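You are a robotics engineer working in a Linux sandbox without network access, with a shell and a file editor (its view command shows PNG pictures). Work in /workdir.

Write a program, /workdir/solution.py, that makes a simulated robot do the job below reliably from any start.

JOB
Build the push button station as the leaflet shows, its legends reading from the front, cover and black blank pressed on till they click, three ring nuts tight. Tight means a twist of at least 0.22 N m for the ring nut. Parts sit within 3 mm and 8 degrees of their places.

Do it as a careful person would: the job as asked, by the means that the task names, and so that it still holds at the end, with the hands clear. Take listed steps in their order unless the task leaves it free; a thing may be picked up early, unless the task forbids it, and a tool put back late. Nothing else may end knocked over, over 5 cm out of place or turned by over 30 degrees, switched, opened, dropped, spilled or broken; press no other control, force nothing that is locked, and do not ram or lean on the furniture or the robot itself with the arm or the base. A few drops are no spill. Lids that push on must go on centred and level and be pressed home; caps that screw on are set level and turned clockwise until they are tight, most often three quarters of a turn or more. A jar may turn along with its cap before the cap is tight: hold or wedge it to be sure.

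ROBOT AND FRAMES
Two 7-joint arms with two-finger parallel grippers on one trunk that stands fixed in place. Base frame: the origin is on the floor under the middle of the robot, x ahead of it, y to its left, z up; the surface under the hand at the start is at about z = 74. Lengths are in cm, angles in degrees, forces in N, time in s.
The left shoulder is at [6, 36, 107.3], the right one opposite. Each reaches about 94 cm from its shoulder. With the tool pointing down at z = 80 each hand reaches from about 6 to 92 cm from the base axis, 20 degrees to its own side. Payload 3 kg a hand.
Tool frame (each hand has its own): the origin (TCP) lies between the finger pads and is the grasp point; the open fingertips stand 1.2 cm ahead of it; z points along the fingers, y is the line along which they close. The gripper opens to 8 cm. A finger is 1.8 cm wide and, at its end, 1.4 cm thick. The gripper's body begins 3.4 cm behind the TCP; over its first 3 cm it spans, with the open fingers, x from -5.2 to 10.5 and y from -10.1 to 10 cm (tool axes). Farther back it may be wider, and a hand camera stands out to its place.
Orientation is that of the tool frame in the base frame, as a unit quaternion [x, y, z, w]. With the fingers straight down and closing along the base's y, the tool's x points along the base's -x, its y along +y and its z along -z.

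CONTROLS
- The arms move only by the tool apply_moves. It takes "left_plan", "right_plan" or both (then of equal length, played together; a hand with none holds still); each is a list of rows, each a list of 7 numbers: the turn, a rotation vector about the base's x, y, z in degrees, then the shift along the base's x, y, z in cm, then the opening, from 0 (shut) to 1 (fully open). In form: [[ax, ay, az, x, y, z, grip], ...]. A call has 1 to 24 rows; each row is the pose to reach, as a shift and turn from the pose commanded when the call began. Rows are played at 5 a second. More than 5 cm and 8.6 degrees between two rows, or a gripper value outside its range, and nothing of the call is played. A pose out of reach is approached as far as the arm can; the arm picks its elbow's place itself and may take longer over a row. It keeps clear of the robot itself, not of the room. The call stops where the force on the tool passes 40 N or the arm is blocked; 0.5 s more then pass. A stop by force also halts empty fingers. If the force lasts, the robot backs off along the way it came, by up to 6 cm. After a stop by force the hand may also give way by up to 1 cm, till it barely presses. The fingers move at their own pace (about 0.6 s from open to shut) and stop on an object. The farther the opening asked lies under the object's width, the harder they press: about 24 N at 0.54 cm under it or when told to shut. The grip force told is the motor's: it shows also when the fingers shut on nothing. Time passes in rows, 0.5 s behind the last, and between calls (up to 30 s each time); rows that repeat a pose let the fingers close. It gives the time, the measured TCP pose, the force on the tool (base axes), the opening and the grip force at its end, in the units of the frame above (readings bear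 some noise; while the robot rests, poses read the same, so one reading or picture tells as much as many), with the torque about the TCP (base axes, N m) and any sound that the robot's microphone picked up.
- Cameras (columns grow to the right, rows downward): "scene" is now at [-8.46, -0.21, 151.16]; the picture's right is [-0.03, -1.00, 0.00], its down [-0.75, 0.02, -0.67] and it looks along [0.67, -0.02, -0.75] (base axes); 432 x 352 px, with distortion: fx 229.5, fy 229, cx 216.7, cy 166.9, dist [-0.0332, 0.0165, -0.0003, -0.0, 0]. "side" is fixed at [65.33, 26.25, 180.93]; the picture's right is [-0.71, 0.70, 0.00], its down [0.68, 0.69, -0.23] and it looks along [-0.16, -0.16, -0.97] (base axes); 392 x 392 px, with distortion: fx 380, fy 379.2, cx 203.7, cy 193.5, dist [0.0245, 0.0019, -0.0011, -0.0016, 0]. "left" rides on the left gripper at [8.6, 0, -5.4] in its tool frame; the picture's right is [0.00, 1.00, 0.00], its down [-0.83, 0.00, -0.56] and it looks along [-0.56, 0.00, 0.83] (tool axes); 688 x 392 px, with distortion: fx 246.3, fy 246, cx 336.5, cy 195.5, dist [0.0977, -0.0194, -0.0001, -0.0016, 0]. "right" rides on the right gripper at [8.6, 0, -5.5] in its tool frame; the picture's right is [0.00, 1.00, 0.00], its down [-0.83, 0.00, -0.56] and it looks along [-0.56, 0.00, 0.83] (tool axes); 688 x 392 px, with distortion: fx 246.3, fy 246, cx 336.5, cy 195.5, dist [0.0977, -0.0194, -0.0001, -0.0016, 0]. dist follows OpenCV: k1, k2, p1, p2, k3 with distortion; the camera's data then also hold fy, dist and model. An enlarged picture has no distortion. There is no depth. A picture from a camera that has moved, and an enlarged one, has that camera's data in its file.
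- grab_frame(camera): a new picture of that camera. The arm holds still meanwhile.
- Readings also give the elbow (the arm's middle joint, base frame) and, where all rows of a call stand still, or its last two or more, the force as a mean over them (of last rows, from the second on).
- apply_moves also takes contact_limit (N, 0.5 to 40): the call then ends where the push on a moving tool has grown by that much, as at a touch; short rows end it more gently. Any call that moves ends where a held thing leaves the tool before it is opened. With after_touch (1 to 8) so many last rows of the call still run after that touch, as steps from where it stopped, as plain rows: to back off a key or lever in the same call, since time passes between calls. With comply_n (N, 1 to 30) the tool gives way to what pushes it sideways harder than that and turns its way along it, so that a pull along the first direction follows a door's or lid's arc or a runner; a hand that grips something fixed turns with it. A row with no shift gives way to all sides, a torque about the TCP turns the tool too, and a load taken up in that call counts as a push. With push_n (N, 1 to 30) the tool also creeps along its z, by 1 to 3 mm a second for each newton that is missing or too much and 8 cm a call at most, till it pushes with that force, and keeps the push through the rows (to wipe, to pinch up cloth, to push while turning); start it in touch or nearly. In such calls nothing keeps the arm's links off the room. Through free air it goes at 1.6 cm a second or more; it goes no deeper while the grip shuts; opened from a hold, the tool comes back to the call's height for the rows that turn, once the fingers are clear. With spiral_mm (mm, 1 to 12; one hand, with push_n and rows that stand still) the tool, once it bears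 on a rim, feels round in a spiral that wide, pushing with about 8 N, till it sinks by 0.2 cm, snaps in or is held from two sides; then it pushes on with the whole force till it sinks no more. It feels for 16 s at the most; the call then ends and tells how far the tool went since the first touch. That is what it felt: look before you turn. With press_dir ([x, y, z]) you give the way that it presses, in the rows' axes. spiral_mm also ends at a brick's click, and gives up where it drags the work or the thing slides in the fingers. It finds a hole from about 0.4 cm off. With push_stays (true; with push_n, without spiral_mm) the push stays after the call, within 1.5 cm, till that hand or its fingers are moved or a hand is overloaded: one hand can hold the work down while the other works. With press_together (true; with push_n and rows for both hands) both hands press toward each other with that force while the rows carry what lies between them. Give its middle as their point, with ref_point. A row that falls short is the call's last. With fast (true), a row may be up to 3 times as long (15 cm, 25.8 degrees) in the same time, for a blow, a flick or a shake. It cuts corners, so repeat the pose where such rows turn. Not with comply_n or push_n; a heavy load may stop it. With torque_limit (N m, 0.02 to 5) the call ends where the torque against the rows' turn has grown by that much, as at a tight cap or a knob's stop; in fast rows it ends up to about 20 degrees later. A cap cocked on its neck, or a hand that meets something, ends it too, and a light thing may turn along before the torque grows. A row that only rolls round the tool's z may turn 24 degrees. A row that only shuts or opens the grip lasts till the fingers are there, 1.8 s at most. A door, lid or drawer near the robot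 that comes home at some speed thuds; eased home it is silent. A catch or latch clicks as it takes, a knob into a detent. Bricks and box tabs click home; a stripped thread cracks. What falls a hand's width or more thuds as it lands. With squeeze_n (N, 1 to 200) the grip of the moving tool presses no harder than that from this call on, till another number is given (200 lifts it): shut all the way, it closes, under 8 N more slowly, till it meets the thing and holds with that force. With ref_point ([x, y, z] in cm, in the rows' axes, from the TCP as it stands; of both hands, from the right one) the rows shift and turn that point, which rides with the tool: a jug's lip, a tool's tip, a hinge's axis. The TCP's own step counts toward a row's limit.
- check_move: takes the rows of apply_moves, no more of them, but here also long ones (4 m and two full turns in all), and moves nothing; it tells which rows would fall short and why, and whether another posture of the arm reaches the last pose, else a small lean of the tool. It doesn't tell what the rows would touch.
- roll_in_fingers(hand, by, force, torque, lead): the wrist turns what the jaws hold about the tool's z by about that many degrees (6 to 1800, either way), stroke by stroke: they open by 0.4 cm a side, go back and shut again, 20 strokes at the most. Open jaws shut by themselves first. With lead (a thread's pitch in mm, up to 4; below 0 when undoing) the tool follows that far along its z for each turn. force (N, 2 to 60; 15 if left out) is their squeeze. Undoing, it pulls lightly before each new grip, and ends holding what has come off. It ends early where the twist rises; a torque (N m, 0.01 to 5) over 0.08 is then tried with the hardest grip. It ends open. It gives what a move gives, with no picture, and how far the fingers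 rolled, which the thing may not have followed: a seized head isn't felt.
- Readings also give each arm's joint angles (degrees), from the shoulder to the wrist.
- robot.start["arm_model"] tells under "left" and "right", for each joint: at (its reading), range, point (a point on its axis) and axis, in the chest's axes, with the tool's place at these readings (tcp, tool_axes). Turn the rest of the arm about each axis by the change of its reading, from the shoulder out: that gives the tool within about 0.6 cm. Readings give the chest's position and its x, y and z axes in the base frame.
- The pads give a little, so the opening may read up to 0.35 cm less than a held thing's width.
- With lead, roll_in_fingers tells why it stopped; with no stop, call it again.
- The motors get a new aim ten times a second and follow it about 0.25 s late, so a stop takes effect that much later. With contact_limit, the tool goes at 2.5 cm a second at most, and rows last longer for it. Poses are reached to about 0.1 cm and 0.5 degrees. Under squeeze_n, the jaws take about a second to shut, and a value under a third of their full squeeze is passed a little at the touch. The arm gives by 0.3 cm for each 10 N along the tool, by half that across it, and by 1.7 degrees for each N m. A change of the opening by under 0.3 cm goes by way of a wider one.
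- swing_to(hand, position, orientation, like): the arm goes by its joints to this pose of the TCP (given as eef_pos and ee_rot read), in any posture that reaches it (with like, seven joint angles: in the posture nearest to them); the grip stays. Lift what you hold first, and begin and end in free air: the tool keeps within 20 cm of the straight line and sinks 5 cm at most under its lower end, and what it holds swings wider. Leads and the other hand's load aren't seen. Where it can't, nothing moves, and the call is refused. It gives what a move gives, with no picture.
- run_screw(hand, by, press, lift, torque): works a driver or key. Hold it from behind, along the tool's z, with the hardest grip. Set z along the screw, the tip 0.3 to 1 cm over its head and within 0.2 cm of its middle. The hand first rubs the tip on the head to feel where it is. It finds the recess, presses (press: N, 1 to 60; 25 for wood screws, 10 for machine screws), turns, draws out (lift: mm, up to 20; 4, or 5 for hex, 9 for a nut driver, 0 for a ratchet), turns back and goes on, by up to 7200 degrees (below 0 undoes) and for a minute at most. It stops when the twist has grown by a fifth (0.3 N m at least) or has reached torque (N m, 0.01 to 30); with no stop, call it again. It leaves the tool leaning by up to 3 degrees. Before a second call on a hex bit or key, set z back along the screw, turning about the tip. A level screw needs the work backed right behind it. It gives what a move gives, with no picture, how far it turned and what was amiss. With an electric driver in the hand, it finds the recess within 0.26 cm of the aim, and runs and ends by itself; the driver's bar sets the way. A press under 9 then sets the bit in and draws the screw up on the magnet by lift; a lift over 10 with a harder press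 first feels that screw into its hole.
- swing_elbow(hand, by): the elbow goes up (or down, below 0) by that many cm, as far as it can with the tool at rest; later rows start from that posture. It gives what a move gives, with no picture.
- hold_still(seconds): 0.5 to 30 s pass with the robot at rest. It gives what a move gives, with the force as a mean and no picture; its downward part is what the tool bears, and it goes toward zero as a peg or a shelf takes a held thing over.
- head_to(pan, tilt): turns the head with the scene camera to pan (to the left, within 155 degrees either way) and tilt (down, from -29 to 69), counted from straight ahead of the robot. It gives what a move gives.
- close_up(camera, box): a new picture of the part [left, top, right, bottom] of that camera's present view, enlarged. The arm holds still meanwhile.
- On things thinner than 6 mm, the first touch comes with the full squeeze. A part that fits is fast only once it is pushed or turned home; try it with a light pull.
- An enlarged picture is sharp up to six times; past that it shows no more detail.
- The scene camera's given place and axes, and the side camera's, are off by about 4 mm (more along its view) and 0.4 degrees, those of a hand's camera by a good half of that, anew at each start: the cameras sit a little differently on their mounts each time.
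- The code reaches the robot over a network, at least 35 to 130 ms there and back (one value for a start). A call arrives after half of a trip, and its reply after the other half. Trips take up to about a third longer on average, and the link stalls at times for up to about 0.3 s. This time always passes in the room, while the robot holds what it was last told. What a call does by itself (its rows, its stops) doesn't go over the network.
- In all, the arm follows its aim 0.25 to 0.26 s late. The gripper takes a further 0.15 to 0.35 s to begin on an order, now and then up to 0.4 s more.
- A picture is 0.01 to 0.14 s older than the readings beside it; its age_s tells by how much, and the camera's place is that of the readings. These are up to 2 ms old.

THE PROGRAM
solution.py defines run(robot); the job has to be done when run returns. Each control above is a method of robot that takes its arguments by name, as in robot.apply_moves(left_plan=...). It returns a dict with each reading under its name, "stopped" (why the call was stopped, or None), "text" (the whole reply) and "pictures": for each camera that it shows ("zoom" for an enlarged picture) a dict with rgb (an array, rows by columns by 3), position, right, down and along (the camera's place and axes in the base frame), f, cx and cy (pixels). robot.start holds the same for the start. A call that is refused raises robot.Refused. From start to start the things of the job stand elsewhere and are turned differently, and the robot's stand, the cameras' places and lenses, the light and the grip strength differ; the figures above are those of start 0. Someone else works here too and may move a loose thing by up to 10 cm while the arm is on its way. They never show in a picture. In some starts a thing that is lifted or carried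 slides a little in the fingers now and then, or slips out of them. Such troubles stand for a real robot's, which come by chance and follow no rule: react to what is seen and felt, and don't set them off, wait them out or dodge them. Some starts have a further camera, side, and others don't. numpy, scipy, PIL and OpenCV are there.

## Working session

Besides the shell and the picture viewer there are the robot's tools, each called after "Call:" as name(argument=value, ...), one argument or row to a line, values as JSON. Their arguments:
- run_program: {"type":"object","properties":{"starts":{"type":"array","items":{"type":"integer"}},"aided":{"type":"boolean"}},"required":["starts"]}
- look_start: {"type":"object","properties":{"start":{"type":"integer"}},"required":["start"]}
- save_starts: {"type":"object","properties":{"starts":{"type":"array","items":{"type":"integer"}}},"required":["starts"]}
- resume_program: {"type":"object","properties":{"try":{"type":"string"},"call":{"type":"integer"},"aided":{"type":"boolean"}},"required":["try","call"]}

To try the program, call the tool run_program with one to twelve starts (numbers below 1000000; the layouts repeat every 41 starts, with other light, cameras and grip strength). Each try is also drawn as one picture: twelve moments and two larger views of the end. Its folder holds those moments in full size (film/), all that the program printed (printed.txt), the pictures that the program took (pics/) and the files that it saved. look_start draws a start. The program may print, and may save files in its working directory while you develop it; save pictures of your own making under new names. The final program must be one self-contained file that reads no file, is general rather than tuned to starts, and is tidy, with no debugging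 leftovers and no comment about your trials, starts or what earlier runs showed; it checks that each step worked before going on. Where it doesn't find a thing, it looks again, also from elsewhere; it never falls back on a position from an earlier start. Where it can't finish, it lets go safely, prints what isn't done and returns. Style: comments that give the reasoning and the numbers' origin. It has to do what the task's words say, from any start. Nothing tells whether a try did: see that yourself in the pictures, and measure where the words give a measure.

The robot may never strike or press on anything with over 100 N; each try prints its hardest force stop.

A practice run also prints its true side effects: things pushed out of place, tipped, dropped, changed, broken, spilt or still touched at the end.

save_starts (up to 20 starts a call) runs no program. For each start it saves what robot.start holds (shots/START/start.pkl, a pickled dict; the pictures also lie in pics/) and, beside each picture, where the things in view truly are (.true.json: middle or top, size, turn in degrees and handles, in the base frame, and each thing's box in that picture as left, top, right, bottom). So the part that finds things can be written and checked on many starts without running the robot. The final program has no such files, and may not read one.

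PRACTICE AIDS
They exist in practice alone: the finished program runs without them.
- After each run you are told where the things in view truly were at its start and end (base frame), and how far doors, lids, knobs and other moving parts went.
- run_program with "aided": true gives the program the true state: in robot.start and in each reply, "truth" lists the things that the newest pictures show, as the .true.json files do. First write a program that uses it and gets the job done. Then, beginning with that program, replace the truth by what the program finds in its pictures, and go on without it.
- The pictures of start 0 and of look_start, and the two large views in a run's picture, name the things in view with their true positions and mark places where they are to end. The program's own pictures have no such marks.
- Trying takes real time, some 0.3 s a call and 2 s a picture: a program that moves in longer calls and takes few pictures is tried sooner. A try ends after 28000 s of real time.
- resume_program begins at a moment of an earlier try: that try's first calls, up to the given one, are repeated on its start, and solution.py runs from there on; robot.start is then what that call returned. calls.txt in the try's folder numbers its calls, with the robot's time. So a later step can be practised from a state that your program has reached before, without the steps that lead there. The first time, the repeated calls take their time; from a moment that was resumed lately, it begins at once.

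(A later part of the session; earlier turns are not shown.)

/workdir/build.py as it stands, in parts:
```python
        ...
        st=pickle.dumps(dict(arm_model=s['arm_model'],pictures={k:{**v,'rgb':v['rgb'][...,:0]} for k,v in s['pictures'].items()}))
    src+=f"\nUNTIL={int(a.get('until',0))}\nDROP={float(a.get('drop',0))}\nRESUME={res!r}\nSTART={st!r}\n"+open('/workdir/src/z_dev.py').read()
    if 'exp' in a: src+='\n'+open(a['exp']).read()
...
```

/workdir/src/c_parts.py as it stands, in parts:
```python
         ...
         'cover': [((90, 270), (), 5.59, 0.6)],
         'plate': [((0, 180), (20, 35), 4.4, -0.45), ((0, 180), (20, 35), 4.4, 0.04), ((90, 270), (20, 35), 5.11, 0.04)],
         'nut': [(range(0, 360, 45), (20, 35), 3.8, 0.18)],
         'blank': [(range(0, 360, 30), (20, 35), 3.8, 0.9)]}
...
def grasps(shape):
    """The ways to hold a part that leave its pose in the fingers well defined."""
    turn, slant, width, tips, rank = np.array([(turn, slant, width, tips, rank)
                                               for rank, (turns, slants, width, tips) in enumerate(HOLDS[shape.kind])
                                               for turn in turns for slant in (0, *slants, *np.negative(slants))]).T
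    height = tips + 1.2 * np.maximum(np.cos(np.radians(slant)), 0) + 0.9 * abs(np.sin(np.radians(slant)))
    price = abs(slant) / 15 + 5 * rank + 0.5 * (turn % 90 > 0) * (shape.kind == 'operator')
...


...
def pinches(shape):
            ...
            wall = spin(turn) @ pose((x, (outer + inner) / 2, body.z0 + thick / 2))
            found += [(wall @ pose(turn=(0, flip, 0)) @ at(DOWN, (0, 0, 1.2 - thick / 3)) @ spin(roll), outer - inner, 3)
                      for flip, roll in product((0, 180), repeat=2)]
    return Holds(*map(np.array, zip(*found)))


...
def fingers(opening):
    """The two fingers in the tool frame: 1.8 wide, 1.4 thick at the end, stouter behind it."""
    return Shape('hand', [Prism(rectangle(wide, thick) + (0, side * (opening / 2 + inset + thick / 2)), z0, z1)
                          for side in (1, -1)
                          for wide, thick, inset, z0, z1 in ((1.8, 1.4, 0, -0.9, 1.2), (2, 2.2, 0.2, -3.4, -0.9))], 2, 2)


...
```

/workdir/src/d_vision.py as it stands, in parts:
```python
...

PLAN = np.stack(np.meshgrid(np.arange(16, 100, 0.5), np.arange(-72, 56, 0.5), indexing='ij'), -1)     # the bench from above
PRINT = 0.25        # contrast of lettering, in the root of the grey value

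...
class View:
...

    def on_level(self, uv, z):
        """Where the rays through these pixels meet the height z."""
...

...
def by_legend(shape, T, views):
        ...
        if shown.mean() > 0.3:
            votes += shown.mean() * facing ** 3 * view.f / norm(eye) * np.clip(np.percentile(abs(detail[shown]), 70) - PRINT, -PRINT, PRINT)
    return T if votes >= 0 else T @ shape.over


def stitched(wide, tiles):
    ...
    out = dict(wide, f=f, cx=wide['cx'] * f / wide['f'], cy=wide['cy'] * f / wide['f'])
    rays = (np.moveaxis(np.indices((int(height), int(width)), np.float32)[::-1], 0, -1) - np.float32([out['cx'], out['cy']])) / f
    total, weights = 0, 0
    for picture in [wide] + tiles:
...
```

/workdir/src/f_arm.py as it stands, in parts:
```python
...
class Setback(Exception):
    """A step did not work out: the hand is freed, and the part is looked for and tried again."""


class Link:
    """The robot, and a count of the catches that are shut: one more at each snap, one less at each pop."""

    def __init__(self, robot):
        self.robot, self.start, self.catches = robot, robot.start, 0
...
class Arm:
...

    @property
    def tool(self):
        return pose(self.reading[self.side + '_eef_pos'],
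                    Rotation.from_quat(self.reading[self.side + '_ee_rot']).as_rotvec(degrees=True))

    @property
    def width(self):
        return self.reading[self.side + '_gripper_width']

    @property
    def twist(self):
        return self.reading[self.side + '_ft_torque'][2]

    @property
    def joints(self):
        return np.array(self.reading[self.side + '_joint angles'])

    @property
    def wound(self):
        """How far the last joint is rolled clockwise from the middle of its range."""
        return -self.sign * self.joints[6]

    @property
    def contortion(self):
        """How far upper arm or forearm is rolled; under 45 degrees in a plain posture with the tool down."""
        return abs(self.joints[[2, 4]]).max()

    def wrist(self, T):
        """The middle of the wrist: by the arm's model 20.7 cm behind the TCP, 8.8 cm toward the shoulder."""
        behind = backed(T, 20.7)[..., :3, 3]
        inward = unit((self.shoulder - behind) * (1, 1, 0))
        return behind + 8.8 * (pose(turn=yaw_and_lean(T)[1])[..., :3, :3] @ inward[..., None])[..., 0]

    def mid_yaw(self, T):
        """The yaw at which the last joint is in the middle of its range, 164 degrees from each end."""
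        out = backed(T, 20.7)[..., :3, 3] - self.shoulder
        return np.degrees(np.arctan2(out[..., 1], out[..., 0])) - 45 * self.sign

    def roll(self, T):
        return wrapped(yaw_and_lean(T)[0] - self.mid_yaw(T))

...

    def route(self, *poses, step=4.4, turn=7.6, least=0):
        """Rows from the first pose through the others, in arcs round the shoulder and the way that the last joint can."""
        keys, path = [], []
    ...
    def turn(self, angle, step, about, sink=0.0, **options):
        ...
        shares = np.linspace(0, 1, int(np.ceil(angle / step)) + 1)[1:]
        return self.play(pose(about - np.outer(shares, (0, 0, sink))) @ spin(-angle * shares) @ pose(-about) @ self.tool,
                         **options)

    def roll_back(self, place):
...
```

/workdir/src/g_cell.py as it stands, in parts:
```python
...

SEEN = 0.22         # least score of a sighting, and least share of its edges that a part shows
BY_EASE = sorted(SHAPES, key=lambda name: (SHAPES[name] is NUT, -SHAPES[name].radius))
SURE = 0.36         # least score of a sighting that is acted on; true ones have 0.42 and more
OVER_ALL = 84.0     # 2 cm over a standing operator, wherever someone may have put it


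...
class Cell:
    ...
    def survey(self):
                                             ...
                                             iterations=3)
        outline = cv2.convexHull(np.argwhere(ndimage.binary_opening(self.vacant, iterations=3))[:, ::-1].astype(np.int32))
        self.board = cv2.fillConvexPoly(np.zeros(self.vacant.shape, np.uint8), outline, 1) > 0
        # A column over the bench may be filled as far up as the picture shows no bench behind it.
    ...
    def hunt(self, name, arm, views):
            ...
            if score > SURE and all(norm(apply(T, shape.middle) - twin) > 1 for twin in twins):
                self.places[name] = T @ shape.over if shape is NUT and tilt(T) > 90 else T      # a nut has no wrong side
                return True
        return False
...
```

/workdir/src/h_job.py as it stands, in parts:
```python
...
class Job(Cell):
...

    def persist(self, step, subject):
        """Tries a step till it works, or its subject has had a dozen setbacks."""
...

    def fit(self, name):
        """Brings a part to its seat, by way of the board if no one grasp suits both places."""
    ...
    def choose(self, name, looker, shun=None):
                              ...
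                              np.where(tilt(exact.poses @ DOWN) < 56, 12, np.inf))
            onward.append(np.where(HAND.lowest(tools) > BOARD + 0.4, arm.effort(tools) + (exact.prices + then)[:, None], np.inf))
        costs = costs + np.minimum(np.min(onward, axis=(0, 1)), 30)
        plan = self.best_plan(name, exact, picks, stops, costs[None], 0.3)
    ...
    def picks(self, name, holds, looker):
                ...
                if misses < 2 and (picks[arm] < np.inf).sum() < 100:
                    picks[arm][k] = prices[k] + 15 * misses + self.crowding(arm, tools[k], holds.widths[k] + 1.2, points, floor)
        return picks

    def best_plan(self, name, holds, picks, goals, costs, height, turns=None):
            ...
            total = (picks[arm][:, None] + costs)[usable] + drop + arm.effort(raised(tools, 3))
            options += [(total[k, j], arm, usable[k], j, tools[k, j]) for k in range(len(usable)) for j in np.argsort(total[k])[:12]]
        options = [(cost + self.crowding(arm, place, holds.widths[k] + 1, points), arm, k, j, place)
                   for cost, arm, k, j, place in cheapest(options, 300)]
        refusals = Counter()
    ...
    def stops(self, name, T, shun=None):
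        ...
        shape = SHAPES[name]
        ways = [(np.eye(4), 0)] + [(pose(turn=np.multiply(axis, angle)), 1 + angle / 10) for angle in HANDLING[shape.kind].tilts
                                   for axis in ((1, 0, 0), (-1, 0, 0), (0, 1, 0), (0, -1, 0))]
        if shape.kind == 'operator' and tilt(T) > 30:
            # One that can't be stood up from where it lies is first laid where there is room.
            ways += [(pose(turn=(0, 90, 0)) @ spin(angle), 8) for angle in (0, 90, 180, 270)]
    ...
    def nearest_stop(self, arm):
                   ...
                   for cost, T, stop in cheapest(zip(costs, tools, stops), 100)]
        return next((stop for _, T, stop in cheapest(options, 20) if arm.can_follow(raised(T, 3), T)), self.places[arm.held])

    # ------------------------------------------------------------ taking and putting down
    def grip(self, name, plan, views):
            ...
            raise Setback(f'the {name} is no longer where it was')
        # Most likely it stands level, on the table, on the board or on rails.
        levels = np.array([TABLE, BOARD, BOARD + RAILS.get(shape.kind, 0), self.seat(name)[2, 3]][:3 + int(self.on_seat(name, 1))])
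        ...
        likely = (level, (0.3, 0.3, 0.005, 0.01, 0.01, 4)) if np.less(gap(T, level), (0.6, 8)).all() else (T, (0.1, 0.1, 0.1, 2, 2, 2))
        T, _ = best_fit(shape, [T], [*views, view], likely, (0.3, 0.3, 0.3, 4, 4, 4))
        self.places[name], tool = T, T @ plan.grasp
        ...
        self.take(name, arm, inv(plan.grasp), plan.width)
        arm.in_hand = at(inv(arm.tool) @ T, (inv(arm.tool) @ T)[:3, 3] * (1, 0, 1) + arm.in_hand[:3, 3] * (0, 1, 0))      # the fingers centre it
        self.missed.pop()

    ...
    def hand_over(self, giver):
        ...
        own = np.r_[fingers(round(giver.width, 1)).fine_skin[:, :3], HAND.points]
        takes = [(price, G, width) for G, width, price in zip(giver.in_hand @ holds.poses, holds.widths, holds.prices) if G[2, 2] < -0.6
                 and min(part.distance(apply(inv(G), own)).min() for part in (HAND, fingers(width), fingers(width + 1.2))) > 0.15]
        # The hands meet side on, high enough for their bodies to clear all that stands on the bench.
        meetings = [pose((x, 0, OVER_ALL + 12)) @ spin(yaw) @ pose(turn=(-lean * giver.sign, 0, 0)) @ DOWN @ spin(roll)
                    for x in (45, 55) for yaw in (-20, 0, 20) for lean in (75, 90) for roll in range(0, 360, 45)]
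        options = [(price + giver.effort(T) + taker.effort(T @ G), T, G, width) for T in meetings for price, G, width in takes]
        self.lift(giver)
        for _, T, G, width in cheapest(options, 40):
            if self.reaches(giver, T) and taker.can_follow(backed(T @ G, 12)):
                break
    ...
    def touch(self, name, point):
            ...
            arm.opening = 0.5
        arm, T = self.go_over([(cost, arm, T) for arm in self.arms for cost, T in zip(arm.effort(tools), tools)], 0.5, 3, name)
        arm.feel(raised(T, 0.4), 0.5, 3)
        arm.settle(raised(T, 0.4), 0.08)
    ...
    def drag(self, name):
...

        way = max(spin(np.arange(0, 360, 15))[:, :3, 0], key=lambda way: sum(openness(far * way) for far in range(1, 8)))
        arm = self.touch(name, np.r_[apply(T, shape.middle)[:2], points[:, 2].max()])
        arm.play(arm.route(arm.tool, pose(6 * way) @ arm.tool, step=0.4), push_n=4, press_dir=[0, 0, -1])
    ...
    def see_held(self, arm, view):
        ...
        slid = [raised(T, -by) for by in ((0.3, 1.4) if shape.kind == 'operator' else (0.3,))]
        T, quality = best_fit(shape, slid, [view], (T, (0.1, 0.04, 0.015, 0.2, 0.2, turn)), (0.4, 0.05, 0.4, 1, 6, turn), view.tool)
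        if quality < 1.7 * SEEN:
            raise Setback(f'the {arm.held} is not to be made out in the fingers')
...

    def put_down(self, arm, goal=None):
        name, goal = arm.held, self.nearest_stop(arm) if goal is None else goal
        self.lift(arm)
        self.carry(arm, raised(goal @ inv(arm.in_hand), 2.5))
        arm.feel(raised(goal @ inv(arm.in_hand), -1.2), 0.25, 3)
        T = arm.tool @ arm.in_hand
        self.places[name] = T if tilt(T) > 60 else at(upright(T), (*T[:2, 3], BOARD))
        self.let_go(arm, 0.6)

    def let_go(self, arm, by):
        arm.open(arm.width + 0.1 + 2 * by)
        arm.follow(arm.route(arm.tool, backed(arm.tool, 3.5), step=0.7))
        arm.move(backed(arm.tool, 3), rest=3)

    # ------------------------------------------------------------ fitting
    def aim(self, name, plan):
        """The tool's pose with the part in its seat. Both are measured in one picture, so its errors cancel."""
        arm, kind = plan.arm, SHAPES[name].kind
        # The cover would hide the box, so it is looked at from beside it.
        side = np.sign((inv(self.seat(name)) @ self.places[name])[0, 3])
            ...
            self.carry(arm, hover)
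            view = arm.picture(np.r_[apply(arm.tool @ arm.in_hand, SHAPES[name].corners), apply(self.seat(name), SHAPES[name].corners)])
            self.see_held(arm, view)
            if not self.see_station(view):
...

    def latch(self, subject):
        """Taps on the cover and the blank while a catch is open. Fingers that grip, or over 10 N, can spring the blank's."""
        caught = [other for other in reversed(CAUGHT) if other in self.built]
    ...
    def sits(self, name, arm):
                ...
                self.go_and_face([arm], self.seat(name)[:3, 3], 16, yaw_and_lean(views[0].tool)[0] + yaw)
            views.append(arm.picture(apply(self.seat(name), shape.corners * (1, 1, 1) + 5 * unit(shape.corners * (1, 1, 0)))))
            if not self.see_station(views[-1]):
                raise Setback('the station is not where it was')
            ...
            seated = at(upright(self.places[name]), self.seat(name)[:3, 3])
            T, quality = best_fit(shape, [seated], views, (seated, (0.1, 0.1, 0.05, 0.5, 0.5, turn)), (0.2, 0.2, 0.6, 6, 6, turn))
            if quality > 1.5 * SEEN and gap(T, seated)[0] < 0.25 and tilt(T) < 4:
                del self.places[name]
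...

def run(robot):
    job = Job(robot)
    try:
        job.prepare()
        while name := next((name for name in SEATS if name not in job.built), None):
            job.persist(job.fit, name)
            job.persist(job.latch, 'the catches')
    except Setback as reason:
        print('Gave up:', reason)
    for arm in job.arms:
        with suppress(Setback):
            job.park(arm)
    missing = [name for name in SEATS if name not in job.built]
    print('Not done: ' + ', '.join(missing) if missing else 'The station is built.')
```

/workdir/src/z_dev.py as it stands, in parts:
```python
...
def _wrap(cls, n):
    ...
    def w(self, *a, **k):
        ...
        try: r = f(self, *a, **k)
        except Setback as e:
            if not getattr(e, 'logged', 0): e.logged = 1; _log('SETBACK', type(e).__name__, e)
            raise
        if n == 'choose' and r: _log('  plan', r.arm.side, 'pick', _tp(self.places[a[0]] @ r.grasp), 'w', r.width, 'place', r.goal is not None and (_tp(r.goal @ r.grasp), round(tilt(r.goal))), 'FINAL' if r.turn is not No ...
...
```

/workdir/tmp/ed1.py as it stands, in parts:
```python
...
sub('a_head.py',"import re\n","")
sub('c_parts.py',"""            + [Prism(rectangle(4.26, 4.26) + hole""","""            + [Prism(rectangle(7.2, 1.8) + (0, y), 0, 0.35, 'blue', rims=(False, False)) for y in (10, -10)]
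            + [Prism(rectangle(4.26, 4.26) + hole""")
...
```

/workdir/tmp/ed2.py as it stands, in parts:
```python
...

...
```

```bash
cd /workdir && cat src/e_find.py; cat ed.py
```

```text
# ---------------------------------------------------------------- finding by colour

DIRECTIONS = unit(np.random.default_rng(1).normal(size=(400, 3)))


class Finder:
    """Finds a shape by how well its paints, and the bench around it, match a picture.

    leans: the angles about its y at which it may rest; stand: the height of its rails.
    """

    def __init__(self, shape, leans=(0,), headings=180, stand=0.0, rim='ground'):
        self.shape, self.leans, self.stand = shape, np.array(leans, float), stand
        self.headings = headings
        skin, paint = shape.skin, shape.paint
        if rim:
            # A strip of bench round the part and in its holes tells it from larger things.
            rest = pose(turn=(0, leans[0], 0))
            corners = apply(rest, shape.corners)
            step = 0.3 + shape.radius / 20
            axes = [np.arange(low - 3 * step, high + 3 * step, step) for low, high in zip(corners.min(0), corners.max(0))]
            bench = apply(inv(rest), np.stack(np.meshgrid(*axes[:2], corners[:, 2].min()), -1).reshape(-1, 3))
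            away = shape.distance(bench + rest[2, :3] * shape.middle[2] * 1.5)
            bench = bench[(away > 0.5 * step) & (away < 2 * step)]
            skin = np.r_[skin, np.c_[bench, np.tile((*rest[2, :3], step ** 2), (len(bench), 1))]]
            paint = np.r_[paint, [rim] * len(bench)]
        # The area that each point shows from each direction, nothing where the part hides it.
        shown = np.maximum(DIRECTIONS @ skin[:, 3:6].T, 0) * skin[:, 6]
        way, point = np.nonzero(shown)
        shown[way, point] *= ~shape.hides(skin[point, :3], DIRECTIONS[way])
        used = shown.any(0)
        self.points, self.shown = skin[used, :3], shown[:, used]
        self.names, self.paint = np.unique(paint[used], return_inverse=True)
        say = np.sqrt(np.bincount(self.paint, self.shown.sum(0)))
        self.say = say / say.sum()                  # a small paint, like the gland's brass, still counts

    def poses(self, rows, level):
        """Rows of x, y (of the middle), heading and lean, as poses resting on the bench."""
        T = spin(rows[:, 2]) @ pose(turn=np.outer(rows[:, 3], (0, 1, 0)))
        low = (self.shape.corners @ T[:, 2, :3].T).min(0)
        middle = T[:, :3, :3] @ self.shape.middle
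        return at(T, np.c_[rows[:, :2] - middle[:, :2], level + self.stand - low])

    def weigh(self, T, view, maps):
        """For a stack of poses, each point's area and how well its paint matches."""
        local = inv(view.camera) @ T
        eye = inv(local)[:, :3, 3] - self.shape.middle
        uv = view.pixels(apply(local, self.points))
        u, v = np.moveaxis(np.clip(np.round(uv), 0, np.array(maps.shape[:0:-1]) - 1).astype(int), -1, 0)
        return self.shown[(eye @ DIRECTIONS.T).argmax(1)], np.where(view.inside(uv), maps[self.paint, v, u], 0.4)

    def maps(self, view, known=()):
        """The paint maps, where what is known already counts neither for nor against."""
        maps = np.stack([view.paints[name] for name in self.names])
        for shape, T in known:
            mask = view.covered([(shape, T)])
            for k, name in enumerate(self.names):
                if name in shape.paint or name in ('metal', 'mirror', 'black', 'white', 'print'):
                    maps[k][mask] = np.minimum(maps[k][mask], 0.3)
                elif name in ('ground', 'bare'):
                    maps[k][mask] = 0.5
        return maps

    def match(self, T, view, maps=None):
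        """How well the paints match at T: a geometric mean, so that none may be missing."""
        area, fit = (a[0] for a in self.weigh(T[None], view, self.maps(view) if maps is None else maps))
        shares = np.bincount(self.paint, area * fit) / (np.bincount(self.paint, area) + 0.3)
        return np.prod((shares + 0.005) ** self.say)

    def search(self, view, known=(), near=None, within=None, tries=5):
        """The likeliest poses in the view, best first, each with its match."""
        rng = np.random.default_rng(0)
        maps = self.maps(view, known)
        # Seeds are the places on the bench around which all the paints are present.
        height = self.poses(np.array([[0, 0, 0, self.leans[0]]]), BOARD)[0, 2] @ (*self.shape.middle, 1)
        blur = min(self.shape.radius * 0.8, 11)
        heat = np.prod([ndimage.gaussian_filter((view.plan(m * view.bench, height) > 0.5) * 1.0, blur)
                        for m in maps[self.say > 0.15]], axis=0)
        heat *= ndimage.gaussian_filter(view.plan(view.paints['ground'], height), self.shape.radius + 5) > 0.22
        heat *= view.plan(view.bench, TABLE) > 0.5
        heat *= in_bounds(PLAN) if near is None else norm(PLAN - near[:2], axis=-1) < within
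        peaks = np.argwhere((heat == ndimage.maximum_filter(heat, 7)) & (heat > 0.03 * heat.max()))
        board, wood = (ndimage.gaussian_filter(view.plan(view.paints[name], BOARD), 3) for name in ('board', 'wood'))

        def placed(rows):
            return self.poses(rows, np.where(on_plan(board > wood, rows), BOARD, TABLE))

        wander = np.array([*[max(0.3 * self.shape.radius, 1.2)] * 2, 20, np.ptp(self.leans) / 6])

        def best_of(rows, keep):
            rows[:, 3] = np.clip(rows[:, 3], self.leans.min(), self.leans.max())
            area, fit = self.weigh(placed(rows), view, maps)
            merit = (area * (2 * fit - 1)).sum(1)
            return rows[np.argsort(-merit)[:keep]], merit.max()

        def scattered(peak, n):
            return np.c_[PLAN[tuple(peak)] + rng.normal(size=(n, 2)) * wander[:2],
                         rng.uniform(-1, 1, n) * self.headings, rng.choice(self.leans, n)]

        peaks = sorted(peaks, key=lambda p: -heat[tuple(p)])[:40]
        if len(peaks) > tries:
            peaks = peaks[:2] + sorted(peaks[2:], key=lambda p: -best_of(scattered(p, 200), 1)[1])[:tries - 2]
        found = []
        for peak in peaks:
            best = best_of(scattered(peak, 900), 60)[0]
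            for k, keep in enumerate((30, 15, 8, 4, 2, 1), 1):
                others = best[rng.integers(len(best), size=300)] + rng.normal(size=(300, 4)) * wander * 0.62 ** k
                best = best_of(np.r_[best, others], keep)[0]
            T = placed(best)[0]
            found.append((self.match(T, view, maps), T))
        return sorted(found, key=lambda f: -f[0])


@lru_cache(None)
def finder(shape):
    settings = {'operator': dict(leans=(0, 0, 0, 20, 40, 60, 89, 89, 89), rim=None),
                'leaflet': dict(leans=(-63,), headings=40), 'nut': dict(rim='bare')}
    return Finder(shape, stand=RAILS.get(shape.kind, 0), **settings.get(shape.kind, {}))


def sight(shape, view, known=(), last=None, tries=5):
    """Finds by colour, then checks and refines by edges; gives (score, pose), best first.

    With the pose in which it was last seen, it is looked for there and as far around as it may have been moved.
    """
    kind, search = shape.kind, finder(shape)
    maps = search.maps(view, known)
    candidates = search.search(view, known, None if last is None else apply(last, shape.middle), 14, tries)
    # Colour alone hardly tells these parts from themselves turned about.
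    turns = {'box': (0, 180), 'cover': (0, 180), 'plate': (0, 90, 180, 270), 'nut': (0, 22.5)}.get(kind, (0,))
    spread = {'operator': (0.3, 0.3, 0.3, 7, 7, 7), 'cover': (0.4, 0.4, 0.4, 2, 2, 1.5), 'box': (0.4, 0.4, 0.01, 0.01, 0.01, 1.5),
              'leaflet': (1, 1, 0.01, 0.5, 0.5, 2)}.get(kind, (0.3, 0.3, 0.25, 0.5, 0.5, 8))
    starts = [] if last is None else [last]
    for k, (match, T) in enumerate(candidates):
        twin = any(norm(apply(T, shape.middle) - apply(other, shape.middle)) < 0.7 for _, other in candidates[:k])
        if match > max(0.3, 0.65 * candidates[0][0]) and not twin:
            starts.append(T)

    def scored(T):
        T, quality = measure(shape, T, [view], spread)
        # Where the gland is hidden, the box is taken to stand with its front to the robot.
        return search.match(T, view, maps) * quality * (0.6 if kind == 'box' and T[0, 0] < 0 else 1), T

    return sorted((max((scored(T @ spin(turn)) for turn in turns), key=lambda f: f[0]) for T in starts), key=lambda f: -f[0])


class Hunter(Finder):
    """Finds a part in any attitude, also on or against other things, in views from several sides."""

    def __init__(self, shape):
        super().__init__(shape, rim=None)
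        rng = np.random.default_rng(0)
        some = rng.permutation(len(self.points))[:90]
        self.points, self.paint, self.shown = self.points[some], self.paint[some], self.shown[:, some]
        self.shown = self.shown / self.shown.sum(1).mean()
        self.edges = rng.permutation(shape.edges[~shape.edges[:, 6:].any(1)])[:90, :6]
        way, point = np.indices((len(DIRECTIONS), len(self.edges))).reshape(2, -1)
        self.clear = ~shape.hides(self.edges[point, :3], DIRECTIONS[way]).reshape(len(DIRECTIONS), -1)

    def maps(self, view, known=()):
        """The paint maps, halved where the bench or a known thing would look the same."""
        expected = view.paints['bare'].copy()
        for paint, pixels in view.outlines(known):
            if paint:
                expected[pixels] = view.paints[paint][pixels]
        maps = np.stack([view.paints[name] * (1 - expected / 2) for name in self.names])
        maps[:, view.covered(view.hand)] = 0.45
        return maps

    @staticmethod
    def lines(view, known, widths):
        """For each width (px) and six directions, how much nearer than usual a pixel is to an unexplained edge."""
        dx, dy = cv2.Sobel(view.tone, -1, 1, 0), cv2.Sobel(view.tone, -1, 0, 1)
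        angle = np.arctan2(-2 * (dx * dy).sum(-1), (dy * dy - dx * dx).sum(-1))      # twice the edge's own
        edges = cv2.Canny((view.tone * 15.9).astype(np.uint8), 16, 30) > 0
        rows = np.concatenate([apply(T, (rows := visible_edges(shape, T, view))[:, :3] + np.multiply.outer((-0.2, 0.2), rows[:, 3:]))
                               for shape, T in known], axis=1)
        ends = view.project(rows).swapaxes(0, 1)
        along = 2 * np.arctan2(*(ends[:, 1] - ends[:, 0]).T[::-1])
        distances = []
        for direction in np.arange(6) * np.pi / 3:
            explained = np.zeros(edges.shape, np.uint8)
            cv2.polylines(explained, np.round(ends[np.cos(along - direction) > 0.4]).astype(np.int32), False, 1, 3)
            found = edges & (np.cos(angle - direction) > 0.7) & (explained == 0)
            distances.append(cv2.distanceTransform((~found).astype(np.uint8), cv2.DIST_L2, 3))
        near = [[np.exp(-(np.minimum(d, 99) / width) ** 2 / 2) for d in distances] for width in widths]
        return np.array([[m - cv2.GaussianBlur(m, (0, 0), 3 * widths[0]) for m in maps] for maps in near])

    def merit(self, T, view, maps, lines):
        area, fit = self.weigh(T, view, maps)
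        local = inv(view.camera) @ T
        points, ways = apply(local, self.edges[:, :3]), self.edges[:, 3:] @ local[:, :3, :3].swapaxes(1, 2)
        du, dv = np.moveaxis(ways[..., :2] - points[..., :2] * ways[..., 2:] / points[..., 2:], -1, 0)
        u, v = np.moveaxis(np.clip(np.round(view.pixels(points)), 0, np.array(lines.shape[:0:-1]) - 1).astype(int), -1, 0)
        met = lines[np.round(np.arctan2(dv, du) * 6 / np.pi).astype(int) % 6, v, u]
        clear = self.clear[((inv(local)[:, :3, 3] - self.shape.middle) @ DIRECTIONS.T).argmax(1)]
        return (area * (2 * fit - 1)).sum(1) + 3 * (met * clear).sum(1) / clear.sum(1)

    def hunt(self, views, known, point, levels, starts):
        """(score, pose) within 14 cm of the point, best first. levels: a plan of the bench's height."""
        shape, rng = self.shape, np.random.default_rng(0)
        relief = levels.copy()
        for other, T in known:
            if other is not LEAFLET:
                skin = apply(T, other.fine_skin[:, :3])
                np.maximum.at(relief, plan_cells(skin), skin[:, 2])
        relief = ndimage.minimum_filter(relief, 2)
        maps = [self.maps(view, known) for view in views]
        lines = [self.lines(view, known, np.array([0.25, 0.1]) * view.f / norm(view.camera[:3, 3] - point)) for view in views]

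        def resting(count):
            """Dropped at random: flat, on a side or upside down, and tilted by little or much."""
            attitudes = spin(rng.uniform(0, 360, count)) @ pose(turn=np.outer(rng.choice((0, 0, 90, 180), count), (0, 1, 0)))
            turns = rng.normal(size=(count, 3)) * rng.choice((1, 15, 35), (count, 1))
            T = pose(point + rng.uniform(-14, 14, (count, 3)), turns) @ attitudes @ spin(90 * rng.integers(4, size=count)) @ pose(-shape.middle)
            under = apply(T, self.edges[:, :3])
            T[:, 2, 3] += (on_plan(relief, under) - under[..., 2]).max(1)
            return T

        def best_of(T, sharp, cells, each):
            """The best few in each of the best cells of 1.5 cm, so that no one place takes all."""
            merit = sum(self.merit(T, view, m, edges[sharp]) for view, m, edges in zip(views, maps, lines))
            T = T[np.argsort(-merit)[:4000]]
            cell = np.round(apply(T, shape.middle[None])[:, 0] / 1.5) @ (1, 1e3, 1e6)
            return np.concatenate([T[cell == c][:each] for c in list(dict.fromkeys(cell))[:cells]])

        best = np.concatenate([best_of(resting(8000), 0, 80, 4) for _ in range(20)])
        for k, (cells, each) in enumerate(((80, 8), (40, 8), (24, 6), (16, 4), (10, 3), (7, 1))):
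            wander = rng.normal(size=(8000, 6)) * np.repeat((0.5, 30 / shape.radius), 3) * 0.72 ** k
            others = nudged(best[rng.integers(len(best), size=len(wander))] @ pose(shape.middle), wander) @ pose(-shape.middle)
            best = best_of(np.r_[best, others], int(k > 2), cells, each)
        found = []
        for T in (*starts, *best):
            T, quality = measure(shape, T, views, (0.25, 0.25, 0.25, *[15 / shape.radius] * 3))
            area, fit = np.concatenate([self.weigh(T[None], view, m) for view, m in zip(views, maps)], axis=1)
            # It has to rest on the bench, a rail or a known thing, and not reach into them.
            points = apply(T, shape.points)
            room = min((points[:, 2] - on_plan(levels, points)).min(),
                       *(other.distance(apply(inv(U), points)).min() for other, U in known))
            found.append((quality * np.sqrt((area * fit).sum() / area.sum()) * np.exp(-2 * max(-0.35 - room, room - 1.1, 0)), T))
        return sorted(found, key=lambda f: -f[0])


@lru_cache(None)
def hunter(shape):
    return Hunter(shape)
def sub(f,a,b,n=1):
    f='/workdir/src/'+f; s=open(f).read(); assert s.count(a)>=1,(f,a); assert n==0 or s.count(a)==n,(f,a,s.count(a)); open(f,'w').write(s.replace(a,b))
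def between(f,a,b,new):
    f='/workdir/src/'+f; s=open(f).read(); i=s.index(a); j=s.index(b,i) if b else len(s); open(f,'w').write(s[:i]+new+s[j:])
```

```bash
cd /workdir && cp -r src old/src_v4 && cat > tmp/p.py <<'EOF'
import sys; sys.path.insert(0,'/workdir')
from ed import *
sub('f_arm.py','''    """A step did not work out: the hand is freed, and the part is looked for and tried again."""

''','''    """A step did not work out: the hand is freed, and the part is looked for and tried again."""


# A picture that shows nothing usable, or an empty list of options, ends in one of the latter two.
MISHAPS = Setback, ValueError, LookupError

''')
between('h_job.py','    def persist(self','    def fit(self','''    @property
    def missing(self):
        return [name for name in SEATS if name not in self.built]

    def persist(self, step, *subject):
        """Tries a step till it works, or its subject has had a dozen setbacks."""
        while True:
            try:
                return step(*subject)
            except MISHAPS as setback:
                print('Setback:', setback)
                self.strayed |= SEATS.keys() & subject
                self.setbacks[subject] += 1
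                self.free_hands()
                if self.setbacks[subject] >= 12:
                    raise
            if 'box' in self.places:
                with suppress(*MISHAPS):
                    self.recheck()

    def free_hands(self):
        """Puts a held part down, at a free spot or else right under the hand, and draws the hands back."""
        for arm in self.arms:
            for _ in range(3):
                with suppress(*MISHAPS):
                    if arm.held and arm.contortion > 100:
                        self.straighten(arm, at(DOWN, (45, 20 * arm.sign, OVER_ALL + 16)))
                    if arm.held:
                        self.put_down(arm)
            if arm.held:
                with suppress(Setback):
                    T = arm.tool @ arm.in_hand
                    self.set_down(arm, raised(T, BOARD - SHAPES[arm.held].lowest(T)))
            while arm.lost:
                name, T = arm.lost.popitem()
                self.places[name] = at(upright(T), (*T[:2, 3], BOARD))
            if not arm.opening:
                arm.open(arm.width + 1)
            if fingers(8).lowest(arm.tool) < OVER_ALL:
                arm.follow(arm.route(arm.tool, raised(backed(arm.tool, 3), 3), step=1), contact_limit=15)

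''')
between('h_job.py','    def put_down(self','    def let_go(self','''    def put_down(self, arm, goal=None):
        goal = self.nearest_stop(arm) if goal is None else goal
        self.lift(arm)
        self.carry(arm, raised(goal @ inv(arm.in_hand), 2.5))
        self.set_down(arm, goal)

    def set_down(self, arm, goal):
        """Lowers the part till it touches, at the goal or on the table beside the board, and lets go."""
        arm.feel(raised(goal @ inv(arm.in_hand), -1.2), 0.25, 3)
        T = arm.tool @ arm.in_hand
        self.places[arm.held] = T if tilt(T) > 60 else at(upright(T), (*T[:2, 3], BOARD))
        self.let_go(arm, 0.6)

''')
sub('h_job.py','def latch(self, subject):','def latch(self):')
sub('h_job.py','''f'no click from {subject} of the {" and the ".join(caught)}\'''','''f'the {" or the ".join(caught)} has not clicked home\'''')
between('h_job.py','def run(robot):','','''def run(robot):
    job = Job(robot)
    try:
        job.prepare()
        while job.missing:
            job.persist(job.fit, job.missing[0])
            job.persist(job.latch)
    except MISHAPS as reason:
        print('Gave up:', reason)
    for arm in job.arms:
        with suppress(*MISHAPS):
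            job.park(arm)
    undone = job.missing + ['the click of each catch'] * (job.robot.catches < len(CAUGHT))
    print('Not done: ' + ', '.join(undone) if undone else 'The station is built.')
''')
sub('z_dev.py','''        except Setback as e:
            if not getattr(e, 'logged', 0): e.logged = 1; _log('SETBACK', type(e).__name__, e)
''','''        except Exception as e:
            if not getattr(e, 'logged', 0):
                e.logged = 1; _log('SETBACK', type(e).__name__, e)
                if not isinstance(e, Setback): _log(_tb.format_exc()); print('ERROR', repr(e))
''')
EOF
./py tmp/p.py && python3 build.py final && awk 'length>120{print FILENAME":"FNR": "length}' src/[a-h]_*.py | wc -l; awk 'length>120{print FILENAME":"FNR": "length}' src/[a-h]_*.py | tr '\n' ' '; ./py -m pyflakes solution.py 2>&1 | head
```

```text
1996 lines
38
src/c_parts.py:66: 121 src/c_parts.py:116: 121 src/c_parts.py:133: 121 src/d_vision.py:4: 124 src/d_vision.py:256: 140 src/d_vision.py:265: 129 src/e_find.py:22: 122 src/e_find.py:132: 130 src/e_find.py:145: 125 src/e_find.py:177: 133 src/e_find.py:195: 122 src/e_find.py:210: 126 src/e_find.py:214: 125 src/e_find.py:216: 144 src/e_find.py:231: 127 src/e_find.py:241: 129 src/f_arm.py:103: 122 src/f_arm.py:178: 121 src/g_cell.py:186: 122 src/g_cell.py:257: 121 src/h_job.py:162: 129 src/h_job.py:186: 128 src/h_job.py:196: 133 src/h_job.py:211: 128 src/h_job.py:239: 125 src/h_job.py:252: 131 src/h_job.py:254: 135 src/h_job.py:268: 145 src/h_job.py:288: 136 src/h_job.py:289: 130 src/h_job.py:293: 127 src/h_job.py:321: 127 src/h_job.py:336: 121 src/h_job.py:348: 132 src/h_job.py:382: 136 src/h_job.py:472: 125 src/h_job.py:489: 126 src/h_job.py:494: 130 
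python3.13: No module named pyflakes
```

```bash
cd /workdir && cp -r src old/src_v5 && cat > tmp/p.py <<'EOF'
import sys; sys.path.insert(0,'/workdir')
from ed import *
# ---- parts
sub('c_parts.py','''    turn, slant, width, tips, rank = np.array([(turn, slant, width, tips, rank)
                                               for rank, (turns, slants, width, tips) in enumerate(HOLDS[shape.kind])
                                               for turn in turns for slant in (0, *slants, *np.negative(slants))]).T
''','''    rows = [(turn, slant, width, tips, rank) for rank, (turns, slants, width, tips) in enumerate(HOLDS[shape.kind])
            for turn in turns for slant in (0, *slants, *np.negative(slants))]
    turn, slant, width, tips, rank = np.array(rows).T
''')
sub('c_parts.py','''            'plate': [((0, 180), (20, 35), 4.4, -0.45), ((0, 180), (20, 35), 4.4, 0.04), ((90, 270), (20, 35), 5.11, 0.04)],'''[3:],
'''         'plate': [((0, 180), (20, 35), 4.4, -0.45), ((0, 180), (20, 35), 4.4, 0.04),
                   ((90, 270), (20, 35), 5.11, 0.04)],''')
sub('c_parts.py','''            found += [(wall @ pose(turn=(0, flip, 0)) @ at(DOWN, (0, 0, 1.2 - thick / 3)) @ spin(roll), outer - inner, 3)
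                      for flip, roll in product((0, 180), repeat=2)]
''','''            over = at(DOWN, (0, 0, 1.2 - thick / 3))
            found += [(wall @ pose(turn=(0, flip, 0)) @ over @ spin(roll), outer - inner, 3)
                      for flip, roll in product((0, 180), repeat=2)]
''')
sub('c_parts.py','''    return Shape('hand', [Prism(rectangle(wide, thick) + (0, side * (opening / 2 + inset + thick / 2)), z0, z1)
                          for side in (1, -1)
                          for wide, thick, inset, z0, z1 in ((1.8, 1.4, 0, -0.9, 1.2), (2, 2.2, 0.2, -3.4, -0.9))], 2, 2)
''','''    sections = (1.8, 1.4, 0, -0.9, 1.2), (2, 2.2, 0.2, -3.4, -0.9)
    return Shape('hand', [Prism(rectangle(wide, thick) + (0, side * (opening / 2 + inset + thick / 2)), z0, z1)
                          for side in (1, -1) for wide, thick, inset, z0, z1 in sections], 2, 2)
''')
# ---- vision
sub('d_vision.py','''PLAN = np.stack(np.meshgrid(np.arange(16, 100, 0.5), np.arange(-72, 56, 0.5), indexing='ij'), -1)     # the bench from above
''','''# The bench from above, in cells of 0.5 cm.
PLAN = np.stack(np.meshgrid(np.arange(16, 100, 0.5), np.arange(-72, 56, 0.5), indexing='ij'), -1)
''')
sub('d_vision.py','''            votes += shown.mean() * facing ** 3 * view.f / norm(eye) * np.clip(np.percentile(abs(detail[shown]), 70) - PRINT, -PRINT, PRINT)
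''','''            printed = np.clip(np.percentile(abs(detail[shown]), 70) - PRINT, -PRINT, PRINT)
            votes += shown.mean() * facing ** 3 * view.f / norm(eye) * printed
''')
sub('d_vision.py','''    rays = (np.moveaxis(np.indices((int(height), int(width)), np.float32)[::-1], 0, -1) - np.float32([out['cx'], out['cy']])) / f
''','''    pixels = np.moveaxis(np.indices((int(height), int(width)), np.float32)[::-1], 0, -1)
    rays = (pixels - np.float32([out['cx'], out['cy']])) / f
''')
# ---- find
sub('e_find.py','''            axes = [np.arange(low - 3 * step, high + 3 * step, step) for low, high in zip(corners.min(0), corners.max(0))]
''','''            axes = [np.arange(c.min() - 3 * step, c.max() + 3 * step, step) for c in corners.T]
''')
sub('e_find.py','''    spread = {'operator': (0.3, 0.3, 0.3, 7, 7, 7), 'cover': (0.4, 0.4, 0.4, 2, 2, 1.5), 'box': (0.4, 0.4, 0.01, 0.01, 0.01, 1.5),
              'leaflet': (1, 1, 0.01, 0.5, 0.5, 2)}.get(kind, (0.3, 0.3, 0.25, 0.5, 0.5, 8))
''','''    spread = {'operator': (0.3, 0.3, 0.3, 7, 7, 7), 'cover': (0.4, 0.4, 0.4, 2, 2, 1.5),
              'box': (0.4, 0.4, 0.01, 0.01, 0.01, 1.5),
              'leaflet': (1, 1, 0.01, 0.5, 0.5, 2)}.get(kind, (0.3, 0.3, 0.25, 0.5, 0.5, 8))
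''')
sub('e_find.py','''    return sorted((max((scored(T @ spin(turn)) for turn in turns), key=lambda f: f[0]) for T in starts), key=lambda f: -f[0])
''','''    found = [max((scored(T @ spin(turn)) for turn in turns), key=lambda f: f[0]) for T in starts]
    return sorted(found, key=lambda f: -f[0])
''')
sub('e_find.py','''        rows = np.concatenate([apply(T, (rows := visible_edges(shape, T, view))[:, :3] + np.multiply.outer((-0.2, 0.2), rows[:, 3:]))
                               for shape, T in known], axis=1)
        ends = view.project(rows).swapaxes(0, 1)
''','''        strokes = []
        for shape, T in known:
            rows = visible_edges(shape, T, view)
            strokes.append(apply(T, rows[:, :3] + np.multiply.outer((-0.2, 0.2), rows[:, 3:])))
        ends = view.project(np.concatenate(strokes, axis=1)).swapaxes(0, 1)
''')
sub('e_find.py','''        u, v = np.moveaxis(np.clip(np.round(view.pixels(points)), 0, np.array(lines.shape[:0:-1]) - 1).astype(int), -1, 0)
''','''        u, v = view.indices(view.pixels(points))
''')
sub('e_find.py','''        u, v = np.moveaxis(np.clip(np.round(uv), 0, np.array(maps.shape[:0:-1]) - 1).astype(int), -1, 0)
''','''        u, v = view.indices(uv)
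''')
sub('d_vision.py','''    def on_level(self, uv, z):''','''    def indices(self, uv):
        """Column and row of the nearest pixels."""
        return np.moveaxis(np.clip(np.round(uv), 0, np.array(self.rgb.shape[1::-1]) - 1).astype(int), -1, 0)

    def on_level(self, uv, z):''')
sub('e_find.py','''        lines = [self.lines(view, known, np.array([0.25, 0.1]) * view.f / norm(view.camera[:3, 3] - point)) for view in views]
''','''        lines = [self.lines(view, known, np.array([0.25, 0.1]) * view.f / norm(view.camera[:3, 3] - point))
                 for view in views]
''')
sub('e_find.py','''            attitudes = spin(rng.uniform(0, 360, count)) @ pose(turn=np.outer(rng.choice((0, 0, 90, 180), count), (0, 1, 0)))
''','''            yaws = spin(rng.uniform(0, 360, count))
            flips = pose(turn=np.outer(rng.choice((0, 0, 90, 180), count), (0, 1, 0)))
''')
sub('e_find.py','''            T = pose(point + rng.uniform(-14, 14, (count, 3)), turns) @ attitudes @ spin(90 * rng.integers(4, size=count)) @ pose(-shape.middle)
''','''            T = pose(point + rng.uniform(-14, 14, (count, 3)), turns) @ yaws @ flips
            T = T @ spin(90 * rng.integers(4, size=count)) @ pose(-shape.middle)
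''')
sub('e_find.py','''            others = nudged(best[rng.integers(len(best), size=len(wander))] @ pose(shape.middle), wander) @ pose(-shape.middle)
''','''            parents = best[rng.integers(len(best), size=len(wander))]
            others = nudged(parents @ pose(shape.middle), wander) @ pose(-shape.middle)
''')
sub('e_find.py','''            found.append((quality * np.sqrt((area * fit).sum() / area.sum()) * np.exp(-2 * max(-0.35 - room, room - 1.1, 0)), T))
''','''            rests = np.exp(-2 * max(-0.35 - room, room - 1.1, 0))
            found.append((quality * np.sqrt((area * fit).sum() / area.sum()) * rests, T))
''')
# ---- arm
sub('f_arm.py','''        """Rows from the first pose through the others, in arcs round the shoulder and the way that the last joint can."""''',
'''        """Rows from the first pose through the others, in arcs round the shoulder and within the last joint's range.

        A row may be 5 cm and 8.6 degrees long; the steps leave a margin for the arm's error.
        """''')
sub('f_arm.py','''        return self.play(pose(about - np.outer(shares, (0, 0, sink))) @ spin(-angle * shares) @ pose(-about) @ self.tool,
                         **options)
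''','''        turns = pose(about - np.outer(shares, (0, 0, sink))) @ spin(-angle * shares) @ pose(-about)
        return self.play(turns @ self.tool, **options)
''')
# ---- cell
sub('g_cell.py','''        outline = cv2.convexHull(np.argwhere(ndimage.binary_opening(self.vacant, iterations=3))[:, ::-1].astype(np.int32))
''','''        cells = np.argwhere(ndimage.binary_opening(self.vacant, iterations=3))
        outline = cv2.convexHull(cells[:, ::-1].astype(np.int32))
''')
sub('g_cell.py','''                self.places[name] = T @ shape.over if shape is NUT and tilt(T) > 90 else T      # a nut has no wrong side
''','''                # A nut has no wrong side.
                self.places[name] = T @ shape.over if shape is NUT and tilt(T) > 90 else T
''')
sub('g_cell.py','''SEEN = 0.22         # least score of a sighting, and least share of its edges that a part shows
BY_EASE = sorted(SHAPES, key=lambda name: (SHAPES[name] is NUT, -SHAPES[name].radius))
SURE = 0.36         # least score of a sighting that is acted on; true ones have 0.42 and more
OVER_ALL = 84.0     # 2 cm over a standing operator, wherever someone may have put it
''','''# Shadows and like colours hide up to half of a part's edges, while a chance fit meets about a fifth.
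SEEN = 0.22         # least score of a sighting, and least share of its edges that a part shows
SURE = 0.36         # least score of a sighting that is acted on
OVER_ALL = 84.0     # 2 cm over a standing operator, wherever someone may have put it
BY_EASE = sorted(SHAPES, key=lambda name: (SHAPES[name] is NUT, -SHAPES[name].radius))
''')
# ---- job
sub('h_job.py','''            onward.append(np.where(HAND.lowest(tools) > BOARD + 0.4, arm.effort(tools) + (exact.prices + then)[:, None], np.inf))
''','''            prices = arm.effort(tools) + (exact.prices + then)[:, None]
            onward.append(np.where(HAND.lowest(tools) > BOARD + 0.4, prices, np.inf))
''')
sub('h_job.py','''                    picks[arm][k] = prices[k] + 15 * misses + self.crowding(arm, tools[k], holds.widths[k] + 1.2, points, floor)
''','''                    crowding = self.crowding(arm, tools[k], holds.widths[k] + 1.2, points, floor)
                    picks[arm][k] = prices[k] + 15 * misses + crowding
''')
sub('h_job.py','''            options += [(total[k, j], arm, usable[k], j, tools[k, j]) for k in range(len(usable)) for j in np.argsort(total[k])[:12]]
''','''            options += [(total[k, j], arm, usable[k], j, tools[k, j])
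                        for k in range(len(usable)) for j in np.argsort(total[k])[:12]]
''')
sub('h_job.py','''        ways = [(np.eye(4), 0)] + [(pose(turn=np.multiply(axis, angle)), 1 + angle / 10) for angle in HANDLING[shape.kind].tilts
                                   for axis in ((1, 0, 0), (-1, 0, 0), (0, 1, 0), (0, -1, 0))]
''','''        ways = [(np.eye(4), 0)] + [(pose(turn=np.multiply(axis, angle)), 1 + angle / 10)
                                   for angle in HANDLING[shape.kind].tilts
                                   for axis in ((1, 0, 0), (-1, 0, 0), (0, 1, 0), (0, -1, 0))]
''')
sub('h_job.py','''        return next((stop for _, T, stop in cheapest(options, 20) if arm.can_follow(raised(T, 3), T)), self.places[arm.held])
''','''        in_reach = (stop for _, T, stop in cheapest(options, 20) if arm.can_follow(raised(T, 3), T))
        return next(in_reach, self.places[arm.held])
''')
between('h_job.py','''        # Most likely it stands level, on the table''','''        T, _ = best_fit(shape, [T], [*views, view], likely''','''        # Most likely it stands level: on the table, on the board, on rails or in its seat.
        levels = [TABLE, BOARD, BOARD + RAILS.get(shape.kind, 0)] + [self.seat(name)[2, 3]] * int(self.on_seat(name, 1))
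        level = at(upright(T), (*T[:2, 3], min(levels, key=lambda z: abs(z - T[2, 3]))))
        likely = level, (0.3, 0.3, 0.005, 0.01, 0.01, 4)
        if not np.less(gap(T, level), (0.6, 8)).all():
            likely = T, (0.1, 0.1, 0.1, 2, 2, 2)
''')
sub('h_job.py','''        arm.in_hand = at(inv(arm.tool) @ T, (inv(arm.tool) @ T)[:3, 3] * (1, 0, 1) + arm.in_hand[:3, 3] * (0, 1, 0))      # the fingers centre it
''','''        # It is held as it was seen, except that the fingers centre it.
        centred = arm.in_hand[1, 3]
        arm.in_hand = inv(arm.tool) @ T
        arm.in_hand[1, 3] = centred
''')
between('h_job.py','''        takes = [(price, G, width) for G''','''        self.lift(giver)''','''        takes = [(price, G, width) for G, width, price in zip(giver.in_hand @ holds.poses, holds.widths, holds.prices)
                 if G[2, 2] < -0.6 and all(part.distance(apply(inv(G), own)).min() > 0.15
                                           for part in (HAND, fingers(width), fingers(width + 1.2)))]
        # The hands meet side on, high enough for their bodies to clear all that stands on the bench.
        meetings = [pose((x, 0, OVER_ALL + 12)) @ spin(yaw) @ pose(turn=(-lean * giver.sign, 0, 0)) @ DOWN @ spin(roll)
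                    for x, yaw, lean, roll in product((45, 55), (-20, 0, 20), (75, 90), range(0, 360, 45))]
        options = [(price + giver.effort(T) + taker.effort(T @ G), T, G, width)
                   for T in meetings for price, G, width in takes]
''')
sub('h_job.py','''        arm, T = self.go_over([(cost, arm, T) for arm in self.arms for cost, T in zip(arm.effort(tools), tools)], 0.5, 3, name)
''','''        options = [(cost, arm, T) for arm in self.arms for cost, T in zip(arm.effort(tools), tools)]
        arm, T = self.go_over(options, 0.5, 3, name)
''')
sub('h_job.py','''        way = max(spin(np.arange(0, 360, 15))[:, :3, 0], key=lambda way: sum(openness(far * way) for far in range(1, 8)))
''','''        ways = spin(np.arange(0, 360, 15))[:, :3, 0]
        way = max(ways, key=lambda way: sum(openness(far * way) for far in range(1, 8)))
''')
sub('h_job.py','''        T, quality = best_fit(shape, slid, [view], (T, (0.1, 0.04, 0.015, 0.2, 0.2, turn)), (0.4, 0.05, 0.4, 1, 6, turn), view.tool)
''','''        likely = T, (0.1, 0.04, 0.015, 0.2, 0.2, turn)
        T, quality = best_fit(shape, slid, [view], likely, (0.4, 0.05, 0.4, 1, 6, turn), view.tool)
''')
sub('h_job.py','''            view = arm.picture(np.r_[apply(arm.tool @ arm.in_hand, SHAPES[name].corners), apply(self.seat(name), SHAPES[name].corners)])
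''','''            view = arm.picture(np.r_[apply(arm.tool @ arm.in_hand, corners), apply(self.seat(name), corners)])
''')
sub('h_job.py','''        arm, kind = plan.arm, SHAPES[name].kind
        # The cover would''','''        arm, kind, corners = plan.arm, SHAPES[name].kind, SHAPES[name].corners
        # The cover would''')
sub('h_job.py','''            views.append(arm.picture(apply(self.seat(name), shape.corners * (1, 1, 1) + 5 * unit(shape.corners * (1, 1, 0)))))
''','''            views.append(arm.picture(apply(self.seat(name), shape.corners + 5 * unit(shape.corners * (1, 1, 0)))))
''')
sub('h_job.py','''            T, quality = best_fit(shape, [seated], views, (seated, (0.1, 0.1, 0.05, 0.5, 0.5, turn)), (0.2, 0.2, 0.6, 6, 6, turn))
''','''            likely = seated, (0.1, 0.1, 0.05, 0.5, 0.5, turn)
            T, quality = best_fit(shape, [seated], views, likely, (0.2, 0.2, 0.6, 6, 6, turn))
''')
sub('h_job.py','''        """Taps on the cover and the blank while a catch is open. Fingers that grip, or over 10 N, can spring the blank's."""''',
'''        """Taps on the blank and the cover while a catch is open; lightly, as over 10 N can spring the blank's."""''')
EOF
./py tmp/p.py && python3 build.py final && awk 'length>120{print FILENAME":"FNR": "length": "$0}' src/[a-h]_*.py
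```

```text
2036 lines
```

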